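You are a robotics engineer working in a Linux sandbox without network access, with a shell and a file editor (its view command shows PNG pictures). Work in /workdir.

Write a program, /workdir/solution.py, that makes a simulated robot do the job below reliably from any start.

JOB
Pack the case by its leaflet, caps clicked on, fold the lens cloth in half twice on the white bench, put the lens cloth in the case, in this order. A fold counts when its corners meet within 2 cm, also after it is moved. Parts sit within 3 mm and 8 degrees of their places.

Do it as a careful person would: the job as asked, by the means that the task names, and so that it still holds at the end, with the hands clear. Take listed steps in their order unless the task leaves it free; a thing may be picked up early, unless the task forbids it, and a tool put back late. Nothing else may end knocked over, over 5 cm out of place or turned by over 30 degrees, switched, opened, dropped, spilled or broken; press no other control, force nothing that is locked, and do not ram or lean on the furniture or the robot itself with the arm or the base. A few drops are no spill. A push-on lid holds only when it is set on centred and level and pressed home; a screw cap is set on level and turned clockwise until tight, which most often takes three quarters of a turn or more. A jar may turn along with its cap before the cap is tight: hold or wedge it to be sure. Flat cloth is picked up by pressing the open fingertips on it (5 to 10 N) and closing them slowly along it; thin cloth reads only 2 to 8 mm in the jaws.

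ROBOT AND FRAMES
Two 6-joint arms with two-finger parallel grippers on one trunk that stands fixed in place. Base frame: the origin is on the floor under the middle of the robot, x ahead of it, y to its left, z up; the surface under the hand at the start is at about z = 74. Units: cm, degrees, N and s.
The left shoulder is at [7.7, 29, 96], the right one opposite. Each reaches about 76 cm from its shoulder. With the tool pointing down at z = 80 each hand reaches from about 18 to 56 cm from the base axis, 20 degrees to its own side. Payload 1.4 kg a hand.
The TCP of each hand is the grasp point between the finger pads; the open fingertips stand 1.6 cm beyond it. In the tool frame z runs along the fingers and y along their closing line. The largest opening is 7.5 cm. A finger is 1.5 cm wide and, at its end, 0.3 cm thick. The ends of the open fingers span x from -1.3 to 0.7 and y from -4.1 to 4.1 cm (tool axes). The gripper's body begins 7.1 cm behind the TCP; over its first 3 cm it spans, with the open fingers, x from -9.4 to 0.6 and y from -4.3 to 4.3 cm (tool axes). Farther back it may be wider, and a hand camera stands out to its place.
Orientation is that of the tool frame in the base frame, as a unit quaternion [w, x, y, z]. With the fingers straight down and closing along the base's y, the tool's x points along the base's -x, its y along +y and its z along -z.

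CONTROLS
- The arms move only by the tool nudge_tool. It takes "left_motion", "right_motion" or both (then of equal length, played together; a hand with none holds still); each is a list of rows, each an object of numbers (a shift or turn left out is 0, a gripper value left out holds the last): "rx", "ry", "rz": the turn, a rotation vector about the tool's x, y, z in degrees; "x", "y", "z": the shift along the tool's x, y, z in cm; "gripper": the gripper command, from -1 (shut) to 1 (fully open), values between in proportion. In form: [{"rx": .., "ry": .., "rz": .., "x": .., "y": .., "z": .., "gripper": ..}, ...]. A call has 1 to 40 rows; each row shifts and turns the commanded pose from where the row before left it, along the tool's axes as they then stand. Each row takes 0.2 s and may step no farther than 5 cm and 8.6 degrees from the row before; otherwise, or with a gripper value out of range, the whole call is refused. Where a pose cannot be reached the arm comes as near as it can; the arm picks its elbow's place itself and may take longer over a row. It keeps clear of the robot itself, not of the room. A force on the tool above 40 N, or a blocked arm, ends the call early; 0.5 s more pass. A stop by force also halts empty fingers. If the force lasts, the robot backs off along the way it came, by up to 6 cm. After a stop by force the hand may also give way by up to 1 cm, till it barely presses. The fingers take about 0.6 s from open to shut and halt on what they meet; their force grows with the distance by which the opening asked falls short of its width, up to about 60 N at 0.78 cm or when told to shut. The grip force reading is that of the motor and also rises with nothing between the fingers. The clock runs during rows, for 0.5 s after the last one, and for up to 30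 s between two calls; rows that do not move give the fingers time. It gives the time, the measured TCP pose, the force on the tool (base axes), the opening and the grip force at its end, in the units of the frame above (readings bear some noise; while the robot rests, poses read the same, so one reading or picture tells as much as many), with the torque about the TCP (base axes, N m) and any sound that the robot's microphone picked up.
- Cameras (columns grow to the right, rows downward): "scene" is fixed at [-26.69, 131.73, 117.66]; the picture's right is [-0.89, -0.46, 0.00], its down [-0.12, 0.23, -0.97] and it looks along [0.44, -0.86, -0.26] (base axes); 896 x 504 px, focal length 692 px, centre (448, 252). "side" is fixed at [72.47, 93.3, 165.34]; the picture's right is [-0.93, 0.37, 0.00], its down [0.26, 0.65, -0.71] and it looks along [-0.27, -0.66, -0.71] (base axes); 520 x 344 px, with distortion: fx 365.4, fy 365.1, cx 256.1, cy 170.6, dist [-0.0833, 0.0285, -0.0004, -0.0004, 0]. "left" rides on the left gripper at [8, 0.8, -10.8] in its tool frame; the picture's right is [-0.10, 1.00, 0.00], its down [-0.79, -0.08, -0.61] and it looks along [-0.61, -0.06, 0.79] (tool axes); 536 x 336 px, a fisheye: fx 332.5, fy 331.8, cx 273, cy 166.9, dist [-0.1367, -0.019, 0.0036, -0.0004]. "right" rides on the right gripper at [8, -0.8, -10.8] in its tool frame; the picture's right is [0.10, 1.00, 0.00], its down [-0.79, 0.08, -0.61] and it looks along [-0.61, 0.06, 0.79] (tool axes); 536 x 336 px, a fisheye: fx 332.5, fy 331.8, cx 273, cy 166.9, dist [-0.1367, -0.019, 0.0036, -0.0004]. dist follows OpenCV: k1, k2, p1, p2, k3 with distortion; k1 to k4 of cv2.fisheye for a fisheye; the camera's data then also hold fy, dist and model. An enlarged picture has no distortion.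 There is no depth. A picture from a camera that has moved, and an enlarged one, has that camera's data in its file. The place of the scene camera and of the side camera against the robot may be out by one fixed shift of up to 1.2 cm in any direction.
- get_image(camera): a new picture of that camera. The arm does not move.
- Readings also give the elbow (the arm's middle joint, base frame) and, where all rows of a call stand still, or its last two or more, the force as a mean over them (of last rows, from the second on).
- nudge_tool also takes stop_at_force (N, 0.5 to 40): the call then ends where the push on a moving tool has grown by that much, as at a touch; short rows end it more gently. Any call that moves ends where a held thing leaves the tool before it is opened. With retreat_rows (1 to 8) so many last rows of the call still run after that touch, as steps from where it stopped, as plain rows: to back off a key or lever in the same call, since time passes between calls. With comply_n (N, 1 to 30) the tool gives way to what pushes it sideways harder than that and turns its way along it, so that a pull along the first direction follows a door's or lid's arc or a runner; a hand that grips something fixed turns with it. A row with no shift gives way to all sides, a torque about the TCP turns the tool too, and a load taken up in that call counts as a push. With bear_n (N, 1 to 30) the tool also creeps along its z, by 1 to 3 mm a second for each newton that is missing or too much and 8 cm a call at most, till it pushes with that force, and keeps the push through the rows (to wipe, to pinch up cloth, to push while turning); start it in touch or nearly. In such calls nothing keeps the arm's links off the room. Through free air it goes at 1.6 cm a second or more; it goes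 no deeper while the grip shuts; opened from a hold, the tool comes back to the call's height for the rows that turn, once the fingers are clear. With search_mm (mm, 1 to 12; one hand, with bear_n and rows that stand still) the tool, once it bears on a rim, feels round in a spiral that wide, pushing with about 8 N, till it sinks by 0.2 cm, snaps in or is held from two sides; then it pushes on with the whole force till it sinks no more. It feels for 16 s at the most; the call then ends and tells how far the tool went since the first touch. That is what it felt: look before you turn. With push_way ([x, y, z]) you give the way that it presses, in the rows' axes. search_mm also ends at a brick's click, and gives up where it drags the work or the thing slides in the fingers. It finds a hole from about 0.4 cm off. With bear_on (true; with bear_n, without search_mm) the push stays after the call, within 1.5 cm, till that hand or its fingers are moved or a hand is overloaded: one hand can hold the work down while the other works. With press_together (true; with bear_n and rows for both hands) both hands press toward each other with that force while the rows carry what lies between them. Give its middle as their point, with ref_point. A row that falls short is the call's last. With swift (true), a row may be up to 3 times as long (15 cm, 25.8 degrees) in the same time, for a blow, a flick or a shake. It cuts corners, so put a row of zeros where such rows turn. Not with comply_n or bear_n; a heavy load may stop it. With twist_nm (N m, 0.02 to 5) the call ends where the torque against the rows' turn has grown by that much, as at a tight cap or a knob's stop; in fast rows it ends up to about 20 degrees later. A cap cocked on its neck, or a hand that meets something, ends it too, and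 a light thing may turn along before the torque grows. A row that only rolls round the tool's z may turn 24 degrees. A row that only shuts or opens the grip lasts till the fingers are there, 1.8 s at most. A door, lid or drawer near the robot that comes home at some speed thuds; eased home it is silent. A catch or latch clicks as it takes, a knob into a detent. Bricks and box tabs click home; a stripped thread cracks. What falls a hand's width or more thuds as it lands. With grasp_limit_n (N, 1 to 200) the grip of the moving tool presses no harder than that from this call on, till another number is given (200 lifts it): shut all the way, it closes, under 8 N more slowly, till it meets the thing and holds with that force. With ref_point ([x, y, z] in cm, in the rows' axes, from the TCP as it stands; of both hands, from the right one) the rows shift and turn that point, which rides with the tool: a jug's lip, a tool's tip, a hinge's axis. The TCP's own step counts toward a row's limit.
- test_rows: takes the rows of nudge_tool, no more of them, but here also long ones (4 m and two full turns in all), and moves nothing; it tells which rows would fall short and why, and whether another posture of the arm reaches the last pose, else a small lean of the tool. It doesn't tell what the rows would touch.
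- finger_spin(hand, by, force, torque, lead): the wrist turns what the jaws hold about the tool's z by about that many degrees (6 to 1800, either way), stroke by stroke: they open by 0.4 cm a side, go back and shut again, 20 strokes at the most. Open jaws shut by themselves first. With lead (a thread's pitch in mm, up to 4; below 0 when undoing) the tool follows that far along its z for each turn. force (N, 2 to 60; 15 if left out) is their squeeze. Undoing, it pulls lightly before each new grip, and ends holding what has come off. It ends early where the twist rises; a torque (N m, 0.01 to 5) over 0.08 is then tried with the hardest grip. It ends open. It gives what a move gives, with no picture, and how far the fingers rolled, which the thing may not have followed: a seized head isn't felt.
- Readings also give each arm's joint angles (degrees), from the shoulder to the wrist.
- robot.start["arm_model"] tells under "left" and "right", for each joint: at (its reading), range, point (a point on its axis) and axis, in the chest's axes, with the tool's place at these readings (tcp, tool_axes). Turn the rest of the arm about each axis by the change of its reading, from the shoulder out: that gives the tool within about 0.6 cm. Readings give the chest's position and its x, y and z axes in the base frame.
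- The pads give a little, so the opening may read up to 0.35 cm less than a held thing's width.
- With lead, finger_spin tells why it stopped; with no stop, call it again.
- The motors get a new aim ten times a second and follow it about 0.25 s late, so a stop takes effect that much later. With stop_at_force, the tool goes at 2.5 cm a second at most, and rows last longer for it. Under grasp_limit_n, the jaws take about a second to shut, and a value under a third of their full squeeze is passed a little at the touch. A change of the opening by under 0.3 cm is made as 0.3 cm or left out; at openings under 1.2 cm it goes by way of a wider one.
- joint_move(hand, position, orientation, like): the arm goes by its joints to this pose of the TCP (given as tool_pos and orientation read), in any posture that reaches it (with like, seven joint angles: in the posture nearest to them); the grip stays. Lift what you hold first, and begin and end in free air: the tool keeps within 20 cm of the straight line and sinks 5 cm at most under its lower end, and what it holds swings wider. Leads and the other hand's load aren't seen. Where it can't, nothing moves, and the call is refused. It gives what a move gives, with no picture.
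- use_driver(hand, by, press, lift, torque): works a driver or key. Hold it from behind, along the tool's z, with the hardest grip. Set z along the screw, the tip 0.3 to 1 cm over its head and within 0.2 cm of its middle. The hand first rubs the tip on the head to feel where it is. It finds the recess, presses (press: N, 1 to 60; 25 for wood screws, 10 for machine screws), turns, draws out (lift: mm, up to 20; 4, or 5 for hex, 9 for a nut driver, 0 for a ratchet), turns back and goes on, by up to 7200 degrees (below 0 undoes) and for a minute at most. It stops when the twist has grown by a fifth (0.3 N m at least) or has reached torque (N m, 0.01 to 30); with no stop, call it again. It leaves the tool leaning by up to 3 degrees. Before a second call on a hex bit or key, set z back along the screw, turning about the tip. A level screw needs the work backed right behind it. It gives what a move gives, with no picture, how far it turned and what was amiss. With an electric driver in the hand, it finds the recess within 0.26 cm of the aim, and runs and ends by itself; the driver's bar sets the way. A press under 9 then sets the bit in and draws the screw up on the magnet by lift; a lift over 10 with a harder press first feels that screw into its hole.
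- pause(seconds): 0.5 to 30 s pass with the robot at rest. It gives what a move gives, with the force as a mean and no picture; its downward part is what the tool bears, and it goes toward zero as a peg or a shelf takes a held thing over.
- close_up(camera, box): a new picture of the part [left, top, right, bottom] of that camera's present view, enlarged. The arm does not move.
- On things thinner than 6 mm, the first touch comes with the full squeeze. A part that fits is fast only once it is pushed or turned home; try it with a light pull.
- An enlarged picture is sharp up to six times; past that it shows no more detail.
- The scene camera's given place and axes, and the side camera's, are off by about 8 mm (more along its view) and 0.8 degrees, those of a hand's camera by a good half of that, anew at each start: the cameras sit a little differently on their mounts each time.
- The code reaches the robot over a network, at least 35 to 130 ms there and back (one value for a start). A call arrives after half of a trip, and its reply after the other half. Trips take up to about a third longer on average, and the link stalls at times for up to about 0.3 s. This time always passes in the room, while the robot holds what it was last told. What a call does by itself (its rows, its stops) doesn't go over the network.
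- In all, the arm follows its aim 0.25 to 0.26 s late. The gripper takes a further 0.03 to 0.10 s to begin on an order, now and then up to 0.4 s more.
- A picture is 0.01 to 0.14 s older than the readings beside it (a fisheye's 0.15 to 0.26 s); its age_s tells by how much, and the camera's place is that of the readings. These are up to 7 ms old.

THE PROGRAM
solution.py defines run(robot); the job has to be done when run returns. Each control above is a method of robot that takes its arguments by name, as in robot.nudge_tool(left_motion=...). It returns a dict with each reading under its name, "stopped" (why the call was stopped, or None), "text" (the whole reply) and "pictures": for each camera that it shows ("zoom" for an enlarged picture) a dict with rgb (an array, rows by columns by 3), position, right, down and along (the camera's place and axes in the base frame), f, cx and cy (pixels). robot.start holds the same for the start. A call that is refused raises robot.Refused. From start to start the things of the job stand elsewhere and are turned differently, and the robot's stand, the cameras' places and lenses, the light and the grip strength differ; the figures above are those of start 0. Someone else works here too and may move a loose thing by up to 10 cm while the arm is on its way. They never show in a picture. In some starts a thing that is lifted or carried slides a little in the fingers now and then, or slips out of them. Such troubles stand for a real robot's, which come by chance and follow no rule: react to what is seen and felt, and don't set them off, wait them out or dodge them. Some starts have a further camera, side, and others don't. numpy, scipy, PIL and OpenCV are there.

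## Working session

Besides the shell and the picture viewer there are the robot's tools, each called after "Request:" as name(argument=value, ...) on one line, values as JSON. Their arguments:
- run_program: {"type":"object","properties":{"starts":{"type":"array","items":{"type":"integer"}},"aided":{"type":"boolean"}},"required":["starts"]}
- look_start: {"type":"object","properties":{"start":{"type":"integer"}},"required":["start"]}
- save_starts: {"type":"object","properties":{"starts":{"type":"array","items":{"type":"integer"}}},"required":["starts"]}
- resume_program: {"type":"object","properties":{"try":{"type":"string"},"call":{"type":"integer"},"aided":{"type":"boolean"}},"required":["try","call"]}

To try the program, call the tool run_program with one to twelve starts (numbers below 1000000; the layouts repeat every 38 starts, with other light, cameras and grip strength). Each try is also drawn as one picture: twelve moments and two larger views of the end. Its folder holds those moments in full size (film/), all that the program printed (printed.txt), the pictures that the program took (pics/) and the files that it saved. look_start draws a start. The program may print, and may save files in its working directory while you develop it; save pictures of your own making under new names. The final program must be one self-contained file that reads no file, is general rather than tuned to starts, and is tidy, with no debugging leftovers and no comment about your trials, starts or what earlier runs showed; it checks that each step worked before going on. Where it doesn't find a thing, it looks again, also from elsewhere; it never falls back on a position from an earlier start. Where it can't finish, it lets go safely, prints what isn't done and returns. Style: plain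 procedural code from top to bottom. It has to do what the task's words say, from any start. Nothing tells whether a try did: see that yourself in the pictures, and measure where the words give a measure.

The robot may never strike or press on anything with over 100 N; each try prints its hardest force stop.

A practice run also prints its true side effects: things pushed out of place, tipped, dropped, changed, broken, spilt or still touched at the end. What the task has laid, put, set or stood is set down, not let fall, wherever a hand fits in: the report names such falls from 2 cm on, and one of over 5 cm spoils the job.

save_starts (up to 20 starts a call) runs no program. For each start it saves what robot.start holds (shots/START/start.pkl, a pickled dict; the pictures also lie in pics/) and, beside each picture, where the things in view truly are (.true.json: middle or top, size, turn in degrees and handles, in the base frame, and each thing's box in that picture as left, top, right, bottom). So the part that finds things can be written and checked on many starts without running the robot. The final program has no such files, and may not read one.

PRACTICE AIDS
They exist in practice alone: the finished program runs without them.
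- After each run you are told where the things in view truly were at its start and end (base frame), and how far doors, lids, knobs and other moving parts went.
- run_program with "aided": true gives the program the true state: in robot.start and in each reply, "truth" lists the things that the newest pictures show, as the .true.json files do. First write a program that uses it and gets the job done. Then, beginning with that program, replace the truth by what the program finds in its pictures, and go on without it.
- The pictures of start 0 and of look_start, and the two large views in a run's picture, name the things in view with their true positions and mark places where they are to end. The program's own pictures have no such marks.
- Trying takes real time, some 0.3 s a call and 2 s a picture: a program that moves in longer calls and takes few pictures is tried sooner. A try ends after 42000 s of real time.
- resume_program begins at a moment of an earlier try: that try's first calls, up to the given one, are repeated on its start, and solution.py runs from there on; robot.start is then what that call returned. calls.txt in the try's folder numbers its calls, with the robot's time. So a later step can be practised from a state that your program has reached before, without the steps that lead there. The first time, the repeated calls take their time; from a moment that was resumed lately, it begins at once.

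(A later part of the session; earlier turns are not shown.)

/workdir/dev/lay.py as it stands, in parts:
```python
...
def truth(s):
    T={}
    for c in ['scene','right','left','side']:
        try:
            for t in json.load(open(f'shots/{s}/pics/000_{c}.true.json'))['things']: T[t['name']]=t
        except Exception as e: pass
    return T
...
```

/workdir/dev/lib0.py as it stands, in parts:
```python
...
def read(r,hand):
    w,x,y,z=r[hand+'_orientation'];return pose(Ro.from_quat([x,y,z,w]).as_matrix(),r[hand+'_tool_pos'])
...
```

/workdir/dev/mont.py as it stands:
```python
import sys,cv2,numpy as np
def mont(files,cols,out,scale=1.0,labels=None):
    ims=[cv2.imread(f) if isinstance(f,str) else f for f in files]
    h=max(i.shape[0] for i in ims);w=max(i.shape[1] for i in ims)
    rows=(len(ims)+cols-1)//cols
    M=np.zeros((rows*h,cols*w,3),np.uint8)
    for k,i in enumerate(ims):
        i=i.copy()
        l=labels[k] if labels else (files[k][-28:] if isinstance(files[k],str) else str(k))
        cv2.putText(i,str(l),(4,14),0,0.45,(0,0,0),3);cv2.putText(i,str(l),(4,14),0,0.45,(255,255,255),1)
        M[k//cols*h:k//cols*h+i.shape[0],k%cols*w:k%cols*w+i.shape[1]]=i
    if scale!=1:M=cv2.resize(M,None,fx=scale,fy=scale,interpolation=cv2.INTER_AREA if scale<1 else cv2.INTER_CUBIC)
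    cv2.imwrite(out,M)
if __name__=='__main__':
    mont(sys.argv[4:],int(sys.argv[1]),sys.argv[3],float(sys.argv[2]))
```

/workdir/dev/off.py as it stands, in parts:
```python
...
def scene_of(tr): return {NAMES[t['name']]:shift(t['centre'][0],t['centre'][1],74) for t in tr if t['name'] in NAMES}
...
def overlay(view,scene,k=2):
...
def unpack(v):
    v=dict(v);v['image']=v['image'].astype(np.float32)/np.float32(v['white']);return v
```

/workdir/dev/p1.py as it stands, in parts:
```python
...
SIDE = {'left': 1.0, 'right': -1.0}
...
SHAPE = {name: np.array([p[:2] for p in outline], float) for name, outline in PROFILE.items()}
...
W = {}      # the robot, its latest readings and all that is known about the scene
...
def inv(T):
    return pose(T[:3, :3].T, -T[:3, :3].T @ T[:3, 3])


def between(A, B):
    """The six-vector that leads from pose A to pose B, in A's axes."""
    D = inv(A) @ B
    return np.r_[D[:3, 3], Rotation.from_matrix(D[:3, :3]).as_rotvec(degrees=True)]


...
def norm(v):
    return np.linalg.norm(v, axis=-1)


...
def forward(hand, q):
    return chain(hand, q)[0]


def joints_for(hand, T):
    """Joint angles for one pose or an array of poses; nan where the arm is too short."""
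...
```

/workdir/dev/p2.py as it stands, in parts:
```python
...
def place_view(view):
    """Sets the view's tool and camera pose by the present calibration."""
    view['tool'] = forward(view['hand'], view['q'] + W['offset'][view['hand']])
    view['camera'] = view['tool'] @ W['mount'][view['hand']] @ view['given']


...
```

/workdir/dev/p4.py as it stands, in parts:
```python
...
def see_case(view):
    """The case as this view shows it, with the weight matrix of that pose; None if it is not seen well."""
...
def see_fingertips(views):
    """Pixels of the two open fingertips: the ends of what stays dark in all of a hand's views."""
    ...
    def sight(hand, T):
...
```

```bash
cd /workdir/dev; cat mock.py lay.py mk.sh; cat c0.py; cat lib0.py; ls ../runs; ls ../runs/014*
```

```text
"""kinematic stand-in for the robot, to catch crashes offline: python3 mock.py layout [file]"""
import sys,os,pickle,time,numpy as np,cv2
os.chdir('/workdir');sys.path.insert(0,'dev')
from lay import truth
M={};exec(open('dev/p1.py').read()+open('dev/p2.py').read(),M);globals().update({k:v for k,v in M.items() if k[0]!='_'})
NAMES={'polish tin':'tin','eye loupe':'loupe','lens brush':'brush','dust blower':'blower','swab tube':'swab tube','lens cleaner':'cleaner','cleaner cap':'cleaner cap','swab cap':'swab cap','polish cap':'tin cap','blue case':'case'}
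class Robot:
    class Refused(Exception): pass
    def __init__(s,lay):
        s.T=truth(lay);s.scene={NAMES[n]:shift(t['centre'][0],t['centre'][1],74) for n,t in s.T.items() if n in NAMES}
        s.cmd={h:tool([30.6,12.9*SIDE[h],95.9]) for h in SIDE};s.q={h:joints_for(h,s.cmd[h]) for h in SIDE};s.w={h:7.5 for h in SIDE};s.t=0;s.held={};s.n=0
        s.start=s.reply();s.start['truth']=list(s.T.values())
    def reply(s,text=''):
        r={'stopped':None,'text':text,'time_s':s.t}
        for h in SIDE:
            T=forward(h,s.q[h]);r.update({h+'_tool_pos':T[:3,3],h+'_orientation':np.roll(Rotation.from_matrix(T[:3,:3]).as_quat(),1),h+'_width':s.w[h],h+'_joint angles':np.insert(s.q[h],2,0),h+'_wrist_force':np.zeros(3),h+'_gripper_force':0})
        return r
    def floor(s,n,P):
        c=apply(inv(s.scene['case']),P[:3,3])
        if n+' cap' not in SHAPE and n not in POCKET:
            b={'tin cap':'tin','swab cap':'swab tube','cleaner cap':'cleaner'}[n]
            if norm(s.scene[b][:2,3]-P[:2,3])<1: return s.scene[b][2,3]+{'tin':2.4,'swab tube':5.9,'cleaner':6.0}[b]
        if (abs(c[:2])<CASE_HALF).all(): return 74+(CASE_FLOOR if n in POCKET and norm(c[:2]-POCKET[n][:2])<.3 else FOAM_TOP)
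        return 74
    def step(s,h,g=None):
        q=joints_for(h,s.cmd[h])
        if not np.isfinite(q).all(): print('MOCK unreachable',h,s.cmd[h][:3,3]);return
        d=np.array([.15,.9,.3,.45,.45,.4]);q=q-[0,-.15,0,0,0,0];s.q[h]=np.clip(np.clip(s.q[h],q-d,q+d),*LIMITS.T);T=forward(h,s.q[h])
        if h in s.held:
            n,G=s.held[h];P=T@G;f=s.floor(n,P)
            if P[2,3]<f:
                T=shift(0,0,f-P[2,3])@T;s.q[h]=joints_for(h,T)
            s.scene[n]=T@G
        if g is not None:
            w=(g+1)*3.75;s.w[h]=w
            for n in SHAPE:
                p=apply(inv(s.scene[n]),apply(T,[0,0,.8]));R=SHAPE[n][:,1].max()
                if norm(p[:2])<1.2 and -.3<p[2]<SHAPE[n][:,0].max()+.3 and (h not in s.held or s.held[h][0]==n):
                    if w<2*R:
                        s.w[h]=2*R-.1
                        if h not in s.held: G=inv(T)@s.scene[n];G[1,3]=0;s.held[h]=(n,G)
                    elif h in s.held: del s.held[h];P=s.scene[n];s.scene[n]=shift(P[0,3],P[1,3],s.floor(n,P))
    def nudge_tool(s,left_motion=None,right_motion=None,**k):
        s.n+=1
        for h,rows in (('left',left_motion),('right',right_motion)):
            assert rows is None or 0<len(rows)<=40
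            for r in rows or []:
                v=np.array([r.get(a,0) for a in ('x','y','z','rx','ry','rz')]);assert norm(v[:3])<=5 and norm(v[3:])<=8.6,v
                s.cmd[h]=s.cmd[h]@twist(v);s.step(h,r.get('gripper'));s.t+=.2
        s.t+=.6;return s.reply('click' if s.held else '')
    def pause(s,seconds): s.t+=seconds;return s.reply()
    def joint_move(s,hand,position,orientation):
        s.cmd[hand]=pose(Rotation.from_quat(np.roll(orientation,-1)).as_matrix(),position);s.step(hand);s.t+=1;return s.reply()
    def cam(s,h):
        z=unit(np.array([-.61,-.06*SIDE[h],.79]));x=unit(np.cross([-.79,-.08*SIDE[h],-.61],z));T=forward(h,s.q[h])
        return {'tool':T,'camera':T@pose(np.array([x,np.cross(z,x),z]).T,[8,.8*SIDE[h],-10.8]),'opening':s.w[h],'f':np.array([332.5,332.5]),'centre':np.array([273,167.]),'dist':np.array([-.1367,-.019,.0036,-.0004]),'image':np.zeros((336,536,3))}
    def draw(s,v):
        v['hulls']=[ConvexHull([[x,k*(v['opening']/2+y),z] for z,xs,ys in ((1.55,(.65,-.8),(0,.3)),(-7.1,(.7,-9.4),(0,2.2))) for x in xs for y in ys]).equations for k in (1,-1)]
        h,w=v['image'].shape[:2];U=np.mgrid[:h,:w][::-1].reshape(2,-1).T.astype(float);i,c=expect(v,U,s.scene)
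        d=rays(v,U);o=v['camera'][:3,3];P=o+d*((74-o[2])/d[:,2:]);C=np.array(s.T['lens cloth']['corners'])[:,:2]
        ins=np.array([np.cross(C[j]-C[j-1],P[:,:2]-C[j-1]) for j in range(4)]);c[(i==-1)&((ins>0).all(0)|(ins<0).all(0))]=COLOUR['cloth']
        c[(i==-1)&(P[:,0]<s.scene['case'][0,3]-31)]=(.3,.6,.8);c[i==-2]=.22
        T=v['camera'];p={'rgb':cv2.GaussianBlur((c.reshape(h,w,3)*170+np.random.randn(h,w,3)*3).clip(0,255),(0,0),.7).astype(np.uint8),'position':T[:3,3],'right':T[:3,0],'down':T[:3,1],'along':T[:3,2],'f':v['f'][0],'cx':v['centre'][0],'cy':v['centre'][1]}
        if v['dist'] is not None: p.update(model='fisheye',dist=v['dist'],fy=v['f'][1])
        return p
    def get_image(s,camera): return {'pictures':{camera:s.draw(s.cam(camera))} if camera in SIDE else {},'truth':list(s.T.values())}
    def close_up(s,camera,box):
        v=s.cam(camera);assert 0<=box[0]<box[2]<=536 and 0<=box[1]<box[3]<=336,box
        z=rays(v,np.array([(box[0]+box[2])/2,(box[1]+box[3])/2]));x=unit(np.cross(v['camera'][:3,1],z));v['camera'][:3,:3]=np.array([x,np.cross(z,x),z]).T
        v.update(dist=None,f=np.full(2,332.*300/(box[2]-box[0])),centre=np.full(2,150.),image=np.zeros((300,300,3)));return {'pictures':{'zoom':s.draw(v)}}
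if __name__=='__main__':
    import warnings;warnings.simplefilter('ignore',DeprecationWarning)
    src=open('solution.py').read();os.makedirs('/tmp/mock',exist_ok=True)
    for lay in sys.argv[1:]:
        os.chdir('/workdir');R=Robot(int(lay));os.chdir('/tmp/mock');G={};exec(compile(src,'/workdir/solution.py','exec'),G);t0=time.time();G['run'](R)
        print('MOCK',lay,'done',R.n,'calls',round(R.t),'s sim',round(time.time()-t0),'s real')
import json,glob,pickle,cv2,numpy as np
from mont import mont
def truth(s):
    T={}
    for c in ['scene','right','left','side']:
        try:
            for t in json.load(open(f'shots/{s}/pics/000_{c}.true.json'))['things']: T[t['name']]=t
        except Exception as e: pass
    return T
COL={'polish tin':(180,180,255),'eye loupe':(0,0,0),'lens brush':(30,80,140),'dust blower':(0,0,220),'swab tube':(140,220,140),'lens cleaner':(200,180,0),'cleaner cap':(150,150,150),'swab cap':(0,150,0),'polish cap':(0,200,240)}
if __name__=='__main__':
    ims=[]
    for s in range(38):
        T=truth(s)
        im=np.full((240,390,3),255,np.uint8)
        P=lambda x,y:(int(195-y*3),int(260-x*3))
        for n,t in T.items():
            if n in COL: cv2.circle(im,P(*t['centre'][:2]),int(t['size'][0]*1.5),COL[n],-1)
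        c=T['blue case']['centre'];cv2.rectangle(im,P(c[0]-9.7,c[1]-16.1),P(c[0]+9.7,c[1]+16.1),(200,0,0),1)
        cv2.polylines(im,[np.array([P(*p[:2]) for p in T['lens cloth']['corners']])],True,(0,180,220),1)
        c=T['white bench']['top'];cv2.rectangle(im,P(c[0]-34,c[1]-59.5),P(c[0]+34,c[1]+59.5),(100,100,100),1)
        if 'leaflet' in T:
            c=T['leaflet']['centre'];cv2.rectangle(im,P(c[0]-9.6,c[1]-21),P(c[0]+9.6,c[1]+21),(100,0,100),1)
        for y in (29,-29): cv2.circle(im,P(7.7,y),4,(0,0,0),-1)
        cv2.rectangle(im,(0,0),(389,239),(0,0,0),1)
        ims.append(im)
        print(s,T['blue case']['centre'],T['blue case']['yaw'],T['white bench']['top'],T['white bench']['yaw'],T.get('leaflet',{}).get('centre'),T.get('leaflet',{}).get('yaw'),len(T),[n for n in COL if n not in T])
    mont(ims,5,'v/lay.png')
#!/bin/bash
cd /workdir/dev; cat "$@" > /workdir/solution.py; python3 -m py_compile /workdir/solution.py
def cloth(tag=''):
    r=S['robot'].get_image(camera='scene')
    for t in r['truth']:
        if t['name']=='lens cloth': print(tag,t['centre'],t['own_corners'],t['top_z'],t['lies_open']);return t
def pinch(h,T,w=4.0,f=7,n=8,shots=False):
    g=w/3.75-1
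    up=pose(np.eye(3),[0,0,1.0])
    go(h,up@up@up@up@T,grip=g);go(h,T,step=1);show(h,'above')
    r=play(h,[S[h]]*10,bear_n=f);show(h,'bear')
    if shots: zoom('scene',T[:3,3],7);S['robot'].get_image(camera=h)
    rows=[{'gripper':float(a)} for a in np.linspace(g,-1,n+1)[1:]]+[{}]*2
    S['r']=r=S['robot'].nudge_tool(**{h+'_motion':rows},bear_n=f);show(h,'shut');print([l for l in r['text'].split('\n') if not l.startswith(('left','right','chest','time'))])
    if shots: zoom('scene',T[:3,3],7);S['robot'].get_image(camera=h)
import numpy as np, cv2, time, pickle
from scipy.spatial.transform import Rotation as Ro
np.set_printoptions(precision=2,suppress=True,linewidth=160)
SIGN={'left':1.0,'right':-1.0}
LIM=np.array([[-148,173],[-88,118],[2,175],[-88,88],[2,178],[-118,118]],float)
UPPER,FORE,BEND=26.4,np.hypot(24.5,6.0),np.arctan2(24.5,6.0)
def rot(v): return Ro.from_rotvec(np.radians(v)).as_matrix()
def pose(R,p):
    T=np.eye(4);T[:3,:3]=R;T[:3,3]=p;return T
def inv(T): return pose(T[:3,:3].T,-T[:3,:3].T@T[:3,3])
def tool(p,yaw=0,pitch=0):
    return pose(rot([0,0,yaw])@rot([0,180-pitch,0]),p)
def chain(hand,q):
    s=SIGN[hand]
    P=np.array([[6,30*s,92],[8,30*s,96],[8,30*s,122.4],[32.5,30*s,128.4],[39.9,30*s,128.4],[43.4,30*s,128.4]])
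    A=np.array([[0,0,-s],[0,1,0],[0,1,0],[0,1,0],[0,0,s],[-s,0,0]])
    T=np.eye(4);pts=[];ax=[]
    for p,a,v in zip(P,A,np.asarray(q)-[0,0,90,0,90,0]):
        pts.append(T[:3,:3]@p+T[:3,3]);ax.append(T[:3,:3]@a)
        r=rot(a*v);T=T@pose(r,p-r@p)
    return T@tool([56.53,30*s,124.0],0,90),np.array(pts),np.array(ax)
def fk(hand,q): return chain(hand,q)[0]
def ik(hand,T):
    s=SIGN[hand];T=np.asarray(T)
    x,z,p=T[...,:3,0],T[...,:3,2],T[...,:3,3]
    w=p-16.63*z-4.4*x-[6,30*s,96]
    az=np.arctan2(w[...,1],w[...,0]);c,n=np.cos(az),np.sin(az)
    zr,zl,zu=z[...,0]*c+z[...,1]*n,-z[...,0]*n+z[...,1]*c,z[...,2]
    xr,xl,xu=x[...,0]*c+x[...,1]*n,-x[...,0]*n+x[...,1]*c,x[...,2]
    phi=np.arctan2(-zu,zr);phi=np.where(phi<-np.pi/2,phi+2*np.pi,phi);b=np.arcsin(np.clip(zl,-1,1))
    r=np.hypot(w[...,0],w[...,1])-2-7.4*np.cos(phi);h=w[...,2]+7.4*np.sin(phi)
    k=(r*r+h*h-UPPER**2-FORE**2)/(2*UPPER*FORE)
    e=np.arccos(np.where(abs(k)<=1,k,np.nan))
    q2=np.arctan2(r,h)-np.arctan2(FORE*np.sin(e),UPPER+FORE*np.cos(e))
    q3=e-BEND+np.pi/2
    q4=phi-q2-(q3-np.pi/2)
    x0=-xr*np.sin(phi)-xu*np.cos(phi)
    y0=-np.sin(b)*(xr*np.cos(phi)-xu*np.sin(phi))+np.cos(b)*xl
    return np.degrees(np.stack([-s*az,q2,q3,q4,np.pi/2+s*b,-s*np.arctan2(y0,x0)],-1))
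def margin(q): return np.nan_to_num(np.minimum(q-LIM[:,0],LIM[:,1]-q).min(-1),nan=-99)
def read(r,hand):
    w,x,y,z=r[hand+'_orientation'];return pose(Ro.from_quat([x,y,z,w]).as_matrix(),r[hand+'_tool_pos'])
def joints(r,hand): return np.delete(r[hand+'_joint angles'],2)
def diff(A,B):
    D=inv(A)@B;return D[:3,3],np.degrees(Ro.from_matrix(D[:3,:3]).as_rotvec())
def row(A,B):
    t,v=diff(A,B);return dict(zip(['x','y','z','rx','ry','rz'],[float(a) for a in (*t,*v)]))
def line(A,B,step=3.0,turn=7.0,n=None):
    t,v=diff(A,B);n=n or max(1,int(np.ceil(max(np.linalg.norm(t)/step,np.linalg.norm(v)/turn))))
    return [A@pose(rot(v*k/n),t*k/n) for k in range(1,n+1)]
S={}
def init(robot):
    S['robot']=robot;S['r']=robot.start;S['log']=[]
    for h in SIGN:S[h]=read(robot.start,h)
def play(hand,poses,grip=None,**k):
    for i in range(0,len(poses),40):
        rows=[]
        for T in poses[i:i+40]:
            rows.append(row(S[hand],T));S[hand]=T
            if grip is not None: rows[-1]['gripper']=grip
        S['r']=r=S['robot'].nudge_tool(**{hand+'_motion':rows},**k)
        S['log'].append((hand,S[hand].copy(),{a:b for a,b in r.items() if a!='pictures'}))
        if r['stopped']:
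            print('STOP',r['stopped']);S[hand]=read(r,hand);break
    return r
def go(hand,T,step=3.0,grip=None,**k): return play(hand,line(S[hand],T,step),grip,**k)
def show(hand,tag=''):
    r=S['r'];T=read(r,hand)
    print(tag,hand,'t',r['time_s'],'pos',T[:3,3],'err',T[:3,3]-S[hand][:3,3],'dq',joints(r,hand)-ik(hand,S[hand]),'F',r[hand+'_wrist_force'],'w',r[hand+'_width'],r[hand+'_gripper_force'])
def proj(pic,P):
    v=np.asarray(P,float)-pic['position'];x,y,z=v@pic['right'],v@pic['down'],v@pic['along']
    if pic.get('model')=='fisheye':
        r=np.hypot(x,y)+1e-9;t=np.arctan2(r,z);k=pic['dist'];d=t*(1+k[0]*t**2+k[1]*t**4+k[2]*t**6+k[3]*t**8)/r
        return np.stack([pic['cx']+pic['f']*x*d,pic['cy']+pic['fy']*y*d],-1)
    return np.stack([pic['cx']+pic['f']*x/z,pic['cy']+pic['f']*y/z],-1)
def zoom(cam,P,half,pic=None):
    pic=pic or S['robot'].start['pictures'][cam];u=proj(pic,P);k=pic['f']*half/np.linalg.norm(np.asarray(P)-pic['position'])
    H,W=pic['rgb'].shape[:2]
    return S['robot'].close_up(camera=cam,box=[int(max(0,u[0]-k)),int(max(0,u[1]-k)),int(min(W,u[0]+k)),int(min(H,u[1]+k))])['pictures']['zoom']
003_start4
004_start4
005_start12
006_start4
007_start4
008_start2
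008_start21
008_start3
008_start4
009_start35
009_start4
010_start3
010_start4
011_start1
011_start18
011_start28
011_start30
011_start31
011_start6
012_start28
013_start6
014_start1
014_start18
014_start30
014_start31
014_start53
014_start6
014_start66
014_start70
../runs/014_start1:
calls.txt
d.pkl
film
film.png
pics
printed.txt
solution.py

../runs/014_start18:
calls.txt
d.pkl
film
film.png
pics
printed.txt
solution.py

../runs/014_start30:
calls.txt
d.pkl
film
film.png
pics
printed.txt
solution.py

../runs/014_start31:
calls.txt
film
film.png
pics
printed.txt
solution.py

../runs/014_start53:
calls.txt
d.pkl
film
film.png
pics
printed.txt
solution.py

../runs/014_start6:
calls.txt
d.pkl
film
film.png
pics
printed.txt
solution.py

../runs/014_start66:
calls.txt
d.pkl
film
film.png
pics
printed.txt
solution.py

../runs/014_start70:
calls.txt
d.pkl
film
film.png
pics
printed.txt
solution.py
```

View /workdir/start0/pics/000_side.png

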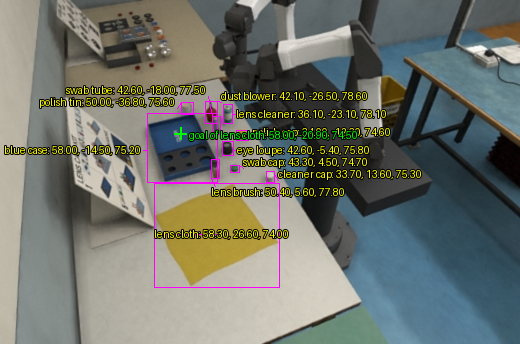

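```bash
cd /workdir; cat > dev/t9.py <<'E'
import sys;sys.path.insert(0,'dev')
exec(open('dev/off.py').read())
from lay import truth
for s in (6,30,1,18,66,53,70):
    V,K,_=pickle.load(open(f'runs/014_start{s}/d.pkl','rb'))
    tr=scene_of(truth(s%38).values())
    c=K['scene']['case'];ct=tr['case']
    print(s,len(V),'case err',(c[:3,3]-ct[:3,3])[:2],round(np.degrees(c[1,0]),2),'missing',[n for n in SHAPE if n not in K['scene']])
    print('   ',' '.join(f"{n[:7]}:{norm((inv(c)@K['scene'][n])[:2,3]-(inv(ct)@tr[n])[:2,3]):.2f}" for n in SHAPE if n in K['scene']))
    for h in SIDE: print('   ',h,K['offset'][h],between(np.eye(4),K['mount'][h]))
E
python3 dev/t9.py
```

```text
6 16 case err [-0.27  0.29] 0.43 missing []
    loupe:0.15 tin:0.13 blower:0.05 brush:0.02 cleaner:0.09 swab tu:0.02 tin cap:0.06 swab ca:0.13 cleaner:0.24
    left [-0.82  1.49 -1.23  2.7  -0.41 -0.58] [-0.26  0.19 -0.41  0.27 -0.87  0.1 ]
    right [ 0.14  0.54 -0.42  0.5   0.08  1.04] [ 0.22 -0.19  0.25  0.04 -0.67 -0.39]
30 16 case err [0.57 0.18] 0.36 missing []
    loupe:0.11 tin:0.11 blower:0.10 brush:0.03 cleaner:0.01 swab tu:0.16 tin cap:0.07 swab ca:0.11 cleaner:0.11
    left [ 0.03  1.25 -1.08 -0.23  1.94  0.32] [ 0.11  0.17 -0.16 -0.04 -0.57 -0.22]
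    right [ 0.51 -0.63  0.94 -2.58  1.01  0.22] [ 0.61 -0.04 -0.56  0.41 -0.63 -0.24]
1 17 case err [-0.94 -1.26] -1.54 missing []
    loupe:0.08 tin:0.07 blower:0.03 brush:0.08 cleaner:0.13 swab tu:0.09 tin cap:0.15 swab ca:0.09 cleaner:0.17
    left [ 2.41  0.11  0.08 -0.82  2.79 -1.62] [-0.47 -0.21  0.65  0.19 -0.11  0.13]
    right [-1.59  0.1   0.53  2.77 -0.88 -2.52] [ 0.33  0.31 -0.2   0.65 -1.23 -0.18]
18 16 case err [-2.95 -1.93] -2.62 missing []
    loupe:0.81 tin:0.05 blower:0.04 brush:38.55 cleaner:0.03 swab tu:0.02 tin cap:0.17 swab ca:0.16 cleaner:0.28
    left [ 2.56  0.57 -0.17  2.07  0.82 -2.75] [ 0.66  0.25 -0.44  0.29 -0.35  0.02]
    right [-2.79  2.39 -0.55  9.6  -1.82 -1.75] [ 0.09  0.13 -1.04  0.27 -0.99 -0.21]
66 16 case err [0.33 0.61] 0.74 missing []
    loupe:0.11 tin:0.15 blower:0.04 brush:0.04 cleaner:0.07 swab tu:0.13 tin cap:0.08 swab ca:0.11 cleaner:0.18
    left [-0.57  0.11  0.62 -0.01  0.59 -0.57] [ 0.44 -0.23 -0.4  -0.21 -0.62  0.19]
    right [ 0.86 -0.85  0.99 -2.19  0.31  0.78] [ 0.34  0.4  -0.07  0.08 -0.66 -0.04]
53 16 case err [-0.87  0.1 ] 0.23 missing []
    loupe:0.08 tin:0.22 blower:0.07 brush:0.06 cleaner:0.08 swab tu:0.03 tin cap:0.12 swab ca:0.10 cleaner:0.18
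    left [-0.82  0.94 -0.54  3.4  -0.81 -0.15] [ 1.59 -0.36 -1.   -0.18 -0.3  -0.02]
    right [ 0.55 -0.19  0.74  0.99  1.54  1.63] [ 0.07  0.33 -0.02 -0.02 -0.89 -0.11]
70 17 case err [-1.15 -1.06] -1.55 missing []
    loupe:0.02 tin:0.37 blower:0.13 brush:0.05 cleaner:0.14 swab tu:0.12 tin cap:0.12 swab ca:0.13 cleaner:0.19
    left [ 1.79 -0.51  0.9  -0.94  1.81 -2.65] [ 1.37 -0.17 -0.67 -0.3  -0.73  0.26]
    right [-1.52  1.1  -0.49  3.57 -0.96 -0.71] [ 0.09  0.27  0.35  0.17 -0.38 -0.32]
```

```bash
cd /workdir; cat > dev/t10.py <<'E'
import sys;sys.path.insert(0,'dev')
exec(open('dev/off.py').read())
from lay import truth
s=int(sys.argv[1])
V,K,_=pickle.load(open(f'runs/014_start{s}/d.pkl','rb'))
W.update(K);V=[unpack(v) for v in V]
mont([overlay(v,W['scene'],1) for v in V],4,'v/a.png')
for v in V:
    place_view(v);r=see_case(v)
    if r: print(v['hand'],v['q'],between(W['scene']['case'],r[0]))
    else: print(v['hand'],'-')
print({n:t['centre'] for n,t in truth(s%38).items()})
E
python3 dev/t10.py 18
```

```text
right -
right [  5.81   9.62 112.94  37.27  90.24  -7.07] [-0.03 -0.07  0.04  0.2   0.08 -0.05]
right [ 26.39  28.42  88.03  34.03  85.69 -13.81] [ 0.67  0.51 -0.49  0.36 -0.19  0.21]
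right [ 27.8   33.28  80.87  42.8  105.83  48.44] [ 0.79  0.23 -0.13 -0.91 -0.53  0.28]
right [ 27.77   5.84 120.26  10.6   97.97  10.61] [-0.15  0.1   0.2  -0.4  -0.47 -0.35]
right [ -5.83   6.67 110.52  56.12  92.75  -4.27] [-0.32 -0.08  0.02  0.45  0.71  0.05]
right [-12.15  38.73  64.59  69.04  95.05 -40.7 ] [ 1.65 -0.12 -0.36  0.39  0.43  0.17]
right -
left [41.27 24.03 77.98 80.65 89.2   6.56] [-0.24  0.02 -0.27  0.36  0.79 -0.21]
left [41.29 32.46 84.17 49.41 91.24 13.15] [ 0.03 -0.   -0.02 -0.08  0.02  0.04]
left [ 40.52  49.76  53.43  56.3   80.23 -25.68] [ 0.07  0.07  0.07 -0.57  0.35  0.11]
left [41.51 50.21 53.48 57.69 99.8  37.22] [ 0.05 -0.03  0.02  0.07 -0.3   0.08]
left [44.07 29.34 91.52 24.8  97.29 15.26] [ 0.04 -0.08  0.03 -0.26  0.06  0.2 ]
left [47.2  47.59 49.89 82.46 85.45 52.37] [-0.11 -0.12 -0.06 -0.11  0.17 -0.28]
left -
left [51.05 39.57 61.85 69.4  96.66 56.28] [ 0.09  0.07  0.02  0.19 -0.1  -0.08]Traceback (most recent call last):
  File "/workdir/dev/t10.py", line 12, in <module>
    print({n:t['centre'] for n,t in truth(s%38).items()})
             ~^^^^^^^^^^
KeyError: 'centre'
```

View /workdir/v/a.png

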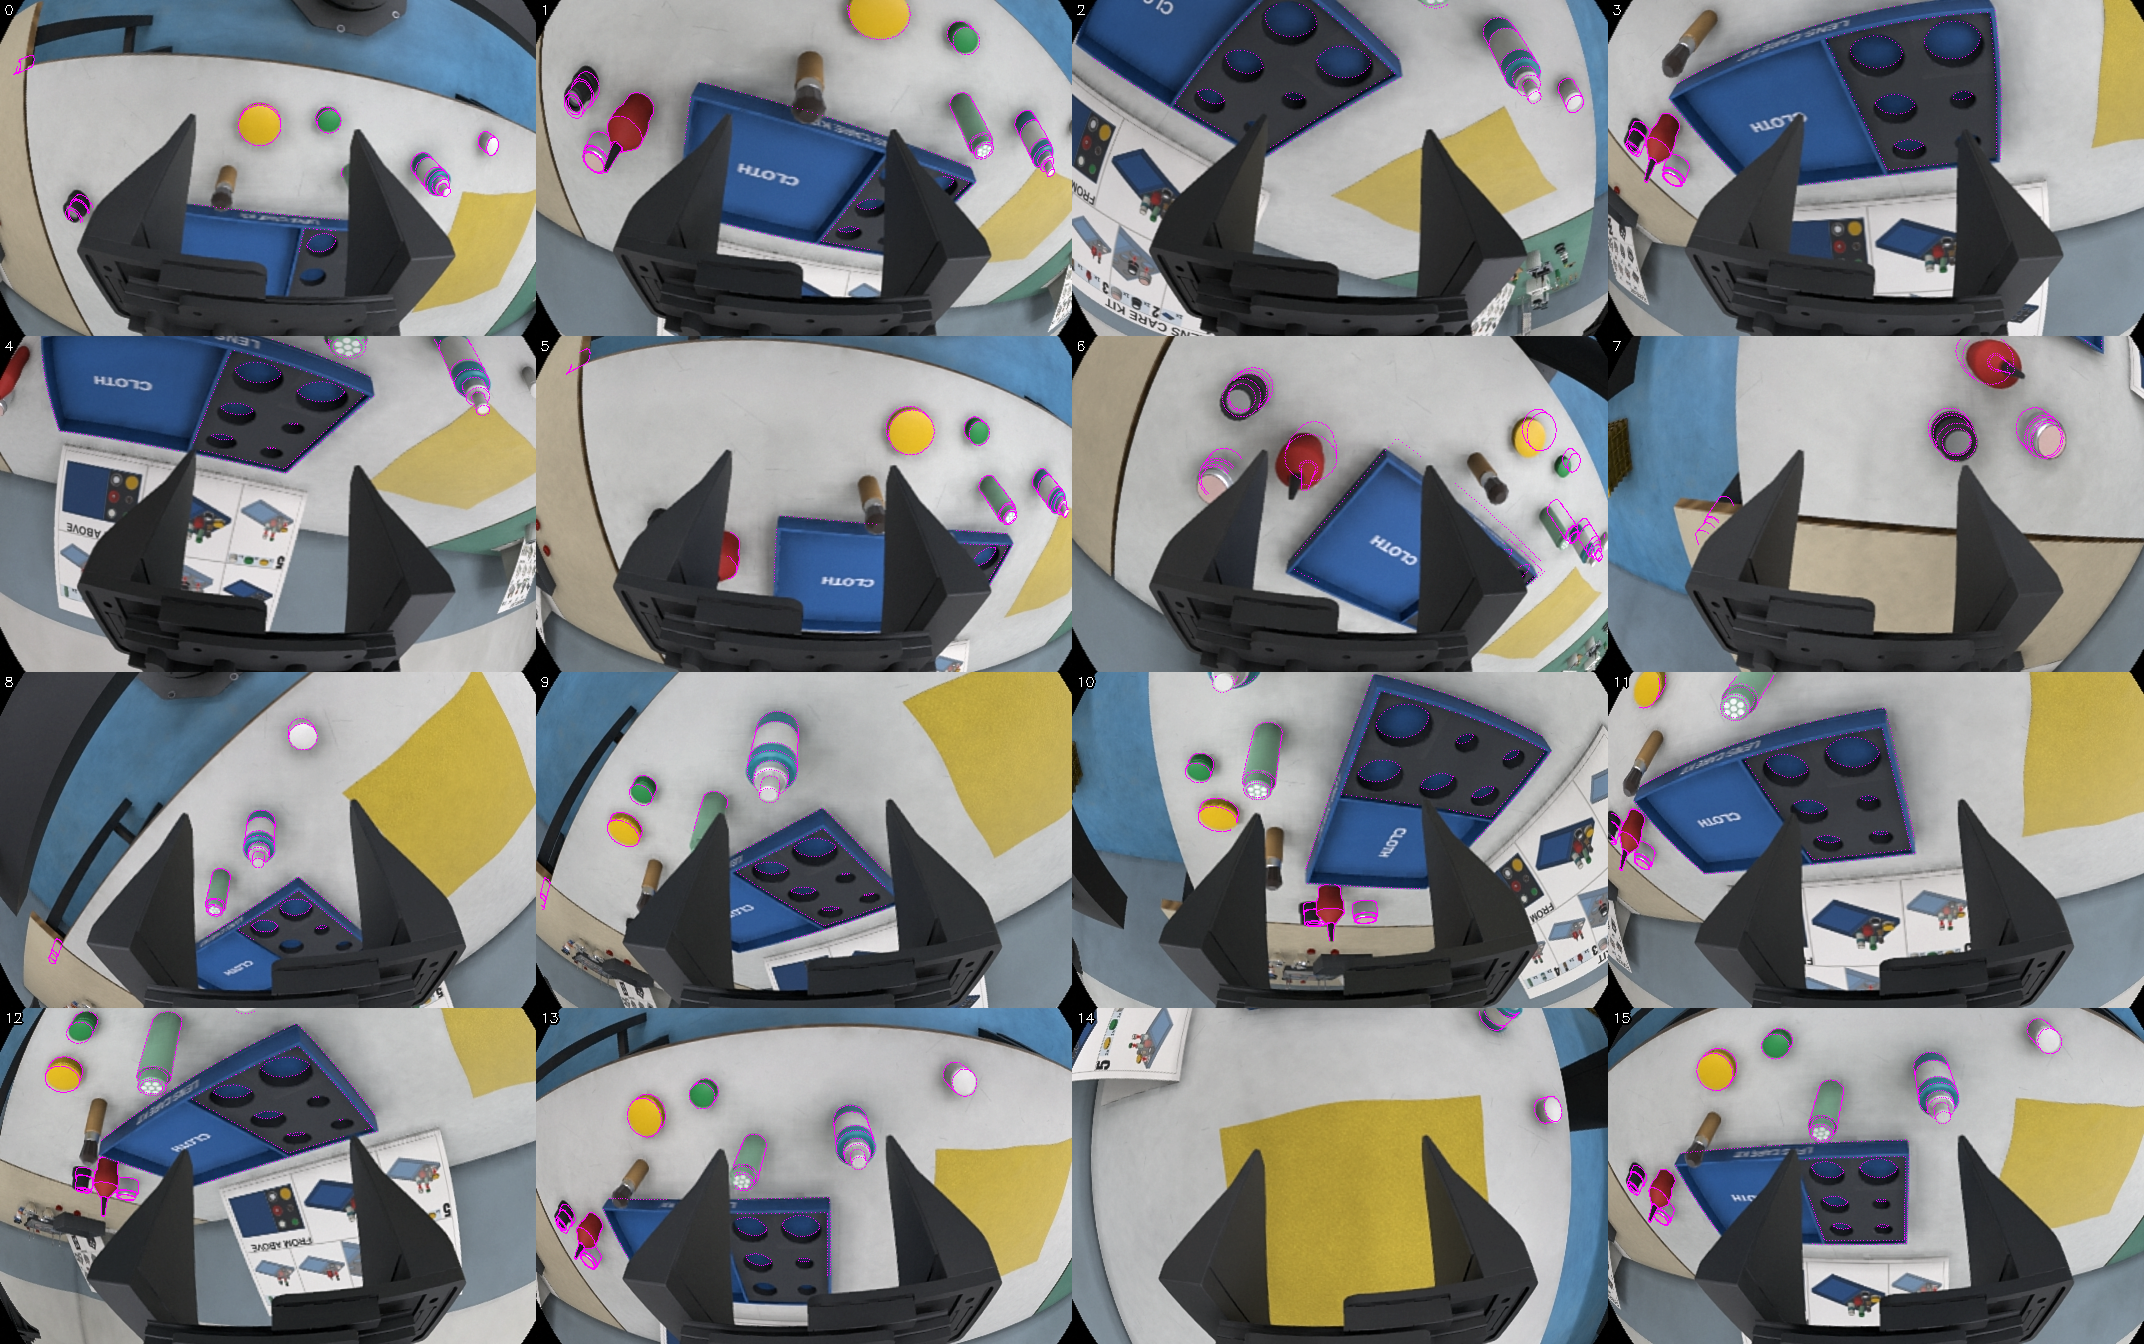

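```bash
cd /workdir; cat > dev/t11.py <<'E'
import sys;sys.path.insert(0,'dev')
exec(open('dev/off.py').read())
from lay import truth
out={}
for s in (6,30,1,18,66,53,70):
    V,K,_=pickle.load(open(f'runs/014_start{s}/d.pkl','rb'))
    W.update(K);V=[unpack(v) for v in V]
    tr=scene_of(truth(s%38).values())
    fix=K['scene']['case']@inv(tr['case'])
    W['scene']={n:fix@T for n,T in tr.items()}
    rows=[]
    for v in V:
        place_view(v);r=see_case(v)
        if r: rows.append(({k:v[k] for k in('hand','q','given')},inv(v['camera'])@r[0],r[1]))
    out[s]=(rows,tr['case'],[({k:v[k] for k in('hand','q','given','f','centre','dist')},see_fingertips([u for u in V if u['hand']==h])) for h in SIDE for v in [[u for u in V if u['hand']==h][0]]])
pickle.dump(out,open('dev/sight.pkl','wb'))
for s in (18,):
    rows,case,tips=out[s]
    for v,seen,info in rows:
        T=case@inv(seen)@inv(v['given'])
        print(v['hand'],v['q'],joints_for(v['hand'],T)-v['q'],np.sqrt(np.diag(np.linalg.inv(info))))
E
python3 dev/t11.py; grep -n "" runs/014_start18/calls.txt | head -24 | cut -c1-150
```

```text
right [  5.81   9.62 112.94  37.27  90.24  -7.07] [-0.72  7.16 -9.   12.21 -1.61 -2.54] [0.05 0.03 0.04 0.22 0.12 0.18]
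right [ 26.39  28.42  88.03  34.03  85.69 -13.81] [-2.5   5.2  -8.23 14.   -2.27 -3.93] [0.04 0.02 0.05 0.16 0.2  0.16]
right [ 27.8   33.28  80.87  42.8  105.83  48.44] [-2.13  6.19 -9.81 14.26 -2.29 -3.54] [0.03 0.01 0.03 0.11 0.12 0.09]
right [ 27.77   5.84 120.26  10.6   97.97  10.61] [-3.5   6.12 -6.67 11.04 -3.88 -4.86] [0.03 0.02 0.02 0.08 0.1  0.12]
right [ -5.83   6.67 110.52  56.12  92.75  -4.27] [ 0.91  7.59 -9.24 11.35 -1.34 -0.81] [0.11 0.05 0.17 0.58 0.66 0.43]
right [-12.15  38.73  64.59  69.04  95.05 -40.7 ] [ 0.28  5.04 -8.7  13.72 -2.03 -1.36] [0.04 0.06 0.1  0.31 0.42 0.12]
left [41.27 24.03 77.98 80.65 89.2   6.56] [-0.5  -0.74  0.95  1.06  0.81 -2.99] [0.1  0.1  0.12 0.34 0.36 0.26]
left [41.29 32.46 84.17 49.41 91.24 13.15] [-0.45 -0.06  0.05  2.11  0.57 -3.22] [0.11 0.07 0.07 0.23 0.16 0.23]
left [ 40.52  49.76  53.43  56.3   80.23 -25.68] [-0.56  1.26 -1.89  3.16  0.82 -3.54] [0.02 0.03 0.03 0.07 0.12 0.07]
left [41.51 50.21 53.48 57.69 99.8  37.22] [-0.14  0.01  0.37  1.79  0.49 -2.94] [0.04 0.02 0.03 0.08 0.11 0.09]
left [44.07 29.34 91.52 24.8  97.29 15.26] [-0.44 -0.01  0.73  1.4   0.49 -3.45] [0.05 0.03 0.03 0.09 0.1  0.1 ]
left [47.2  47.59 49.89 82.46 85.45 52.37] [ 0.18  0.45 -1.21  2.71  1.07 -2.21] [0.07 0.02 0.05 0.2  0.25 0.16]
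left [51.05 39.57 61.85 69.4  96.66 56.28] [ 0.23  0.1  -0.05  1.94  0.77 -2.44] [0.06 0.01 0.04 0.12 0.12 0.1 ]
1:1 1.1 s joint_move
2:2 2.0 s joint_move
3:3 5.2 s nudge_tool
4:4 6.5 s nudge_tool
5:5 6.6 s get_image
6:6 9.4 s nudge_tool
7:7 9.5 s get_image
8:8 12.3 s nudge_tool
9:9 12.3 s get_image
10:10 15.3 s nudge_tool
11:11 15.4 s get_image
12:12 18.4 s nudge_tool
13:13 18.5 s get_image
14:14 21.9 s nudge_tool
15:15 21.9 s get_image
16:16 25.1 s nudge_tool
17:17 25.2 s get_image
18:18 31.9 s nudge_tool
19:19 32.1 s get_image
20:20 35.4 s nudge_tool
21:21 39.8 s nudge_tool
22:22 39.8 s get_image
23:23 42.4 s nudge_tool
24:24 42.5 s get_image
```

```bash
cd /workdir; cat > dev/t12.py <<'E'
import sys;sys.path.insert(0,'dev')
exec(open('dev/off.py').read())
out=pickle.load(open('dev/sight.pkl','rb'))
for s in (18,53):
    rows,case,tips=out[s]
    for v,seen,info in rows:
        T=case@inv(seen)@inv(v['given']);R=forward(v['hand'],v['q'])
        d=between(R,T)
        print(v['hand'],v['q'],'tool',d,'base',R[:3,:3]@d[:3],R[:3,:3]@d[3:])
    print(tips[0][1].ravel(),tips[1][1].ravel())
st=pickle.load(open('shots/18/start.pkl','rb'));print(st['text'][:900])
E
python3 dev/t12.py
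```

```text
right [  5.81   9.62 112.94  37.27  90.24  -7.07] tool [ 1.   -0.03  0.01 -2.91 10.05 -1.74] base [-0.9  -0.24 -0.35] [-0.09 10.39  2.16]
right [ 26.39  28.42  88.03  34.03  85.69 -13.81] tool [ 2.7  -0.96 -0.28 -4.11  9.96 -0.6 ] base [-1.22 -2.39 -1.04] [-4.06  9.79  2.02]
right [ 27.8   33.28  80.87  42.8  105.83  48.44] tool [ 0.74 -2.56  0.4   6.74  8.61 -4.26] base [-1.37 -2.09 -1.01] [-4.16 10.81  1.84]
right [ 27.77   5.84 120.26  10.6   97.97  10.61] tool [ 2.16 -1.99  1.11 -0.16 10.85 -3.2 ] base [-0.28 -2.07 -2.35] [-4.75  9.9   2.71]
right [ -5.83   6.67 110.52  56.12  92.75  -4.27] tool [ 0.33  0.76 -0.75 -2.14  9.51 -2.07] base [-0.39  0.81  0.67] [2.22 9.55 1.76]
right [-12.15  38.73  64.59  69.04  95.05 -40.7 ] tool [ 1.37  2.02 -0.71 -8.15  6.17 -2.35] base [-2.22  1.19  0.33] [4.04 9.52 1.73]
left [41.27 24.03 77.98 80.65 89.2   6.56] tool [ 0.77  0.83 -0.14 -0.89  1.19  2.48] base [-0.16  1.12  0.17] [ 1.3   0.53 -2.53]
left [41.29 32.46 84.17 49.41 91.24 13.15] tool [ 0.75  0.93 -0.19 -1.08  1.93  2.84] base [-0.24  1.19 -0.03] [ 2.4   0.81 -2.56]
left [ 40.52  49.76  53.43  56.3   80.23 -25.68] tool [ 1.02  0.61 -0.02  0.21  2.6   2.6 ] base [ 0.21  1.11 -0.36] [ 2.73  0.24 -2.46]
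left [41.51 50.21 53.48 57.69 99.8  37.22] tool [ 0.61  1.02  0.05 -1.69  1.44  3.19] base [-0.49  1.03 -0.32] [ 2.77  1.13 -2.48]
left [44.07 29.34 91.52 24.8  97.29 15.26] tool [ 0.96  1.06  0.07 -1.21  1.92  3.36] base [-0.19  1.26 -0.65] [ 3.43  0.27 -2.15]
left [47.2  47.59 49.89 82.46 85.45 52.37] tool [ 0.31  0.83 -0.22 -2.2   0.39  2.25] base [-0.38  0.81  0.19] [ 2.02  0.45 -2.4 ]
left [51.05 39.57 61.85 69.4  96.66 56.28] tool [ 0.41  0.9  -0.02 -2.02  0.51  2.91] base [-0.49  0.85 -0.11] [ 2.48  0.57 -2.52]
[353.58 127.   184.13 141.  ] [357.38 129.   191.21 113.75]
right [15.4   7.28 98.96 76.19 89.33 15.27] tool [-0.02 -0.06 -0.53  1.85  0.56  1.03] base [ 0.05 -0.06  0.53] [-1.89  0.55 -0.95]
right [  4.18  16.08 107.22  44.04  86.31 -11.38] tool [0.08 0.4  0.16 1.31 1.07 1.25] base [-0.15  0.38 -0.17] [-1.26  0.78 -1.5 ]
right [ 24.72  31.76  83.72  44.68  81.37 -22.1 ] tool [0.31 0.12 0.21 1.13 1.76 1.53] base [-0.23 -0.07 -0.31] [-1.65  0.8  -1.83]
right [ 26.2   37.15  76.01  51.59 101.54  40.97] tool [-0.14  0.01  0.43  1.91 -0.93  1.09] base [ 0.27 -0.05 -0.36] [-1.64 -0.45 -1.68]
right [ 24.42  12.21 115.57  17.99  90.32   2.13] tool [0.29 0.05 0.31 1.61 0.76 1.1 ] base [-0.08  0.03 -0.42] [-0.96  0.46 -1.8 ]
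right [ -6.08  14.72 102.07  66.68  89.02  -7.14] tool [-0.04  0.5   0.11  1.54  0.53  1.19] base [ 0.03  0.5  -0.1 ] [-1.62  0.53 -1.09]
left [41.32 23.95 78.24 80.55 89.4   6.72] tool [ 1.98  0.44 -0.85 -0.11  2.73 -0.97] base [-1.35  1.46  0.95] [1.68 2.16 0.95]
left [41.13 35.39 79.53 50.4  92.05  9.88] tool [ 2.    0.63 -0.83 -0.47  3.65 -0.42] base [-1.51  1.65  0.28] [2.19 2.95 0.49]
left [ 40.64  55.97  40.91  61.58  80.63 -28.79] tool [ 2.67  0.1  -0.66  1.53  3.04 -0.86] base [-0.78  2.6  -0.44] [2.28 2.65 0.32]
left [ 42.34  57.58  37.96  65.15 101.49  34.89] tool [ 1.69  0.95 -0.35 -1.82  3.3   0.22] base [-1.6   1.1  -0.35] [2.1  3.11 0.37]
left [45.46 34.1  84.49 26.53 98.59 12.4 ] tool [ 2.38  0.89 -0.36 -0.66  3.69  0.33] base [-1.4   1.85 -1.1 ] [2.5  2.81 0.11]
left [39.62 33.85 73.01 73.   87.46 38.48] tool [ 1.24  0.62 -0.81 -1.59  2.9  -0.45] base [-1.21  0.68  0.82] [1.66 2.88 0.31]
left [26.2  42.78 56.24 67.42 89.47 -4.22] tool [ 2.01  0.17 -0.81  0.65  3.36 -0.39] base [-1.76  1.23  0.32] [1.08 3.26 0.26]
left [50.9  45.36 52.34 72.01 97.91 49.72] tool [ 1.27  0.91 -0.42 -2.56  2.73 -0.17] base [-1.32  0.94  0.09] [2.5  2.73 0.59]
[363.05 134.75 199.71 148.25] [358.46 136.25 181.16 122.  ]
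time_s: 0.0
left_tool_pos: [27.03, 5.23, 95.86]
left_orientation: [0.009, 0.002, 1.0, -0.001]
left_wrist_force: [0.4, -0.2, 0.3]
left_moment: [0.02, 0.0, 0.02]
left_width: 7.49
left_gripper_force: 0.0
left_joint angles: [44.6, 17.6, 0.0, 88.9, 72.7, 90.6, 44.3]
left_elbow: [13.11, 23.0, 121.19]
right_tool_pos: [36.31, -22.47, 97.58]
right_orientation: [0.003, -0.002, 1.0, 0.005]
right_wrist_force: [-0.4, 0.1, 0.1]
right_moment: [0.02, -0.01, 0.01]
right_width: 7.49
right_gripper_force: 0.0
right_joint angles: [12.1, 17.9, 0.0, 84.7, 77.0, 89.5, 11.9]
right_elbow: [15.91, -27.89, 121.09]
chest position: [0.0, 0.01, 95.99]
chest axes: [[1.0, 0.0, 0.0], [0.0, 1.0, 0.0], [0.0, 0.0, 1.0]]
```

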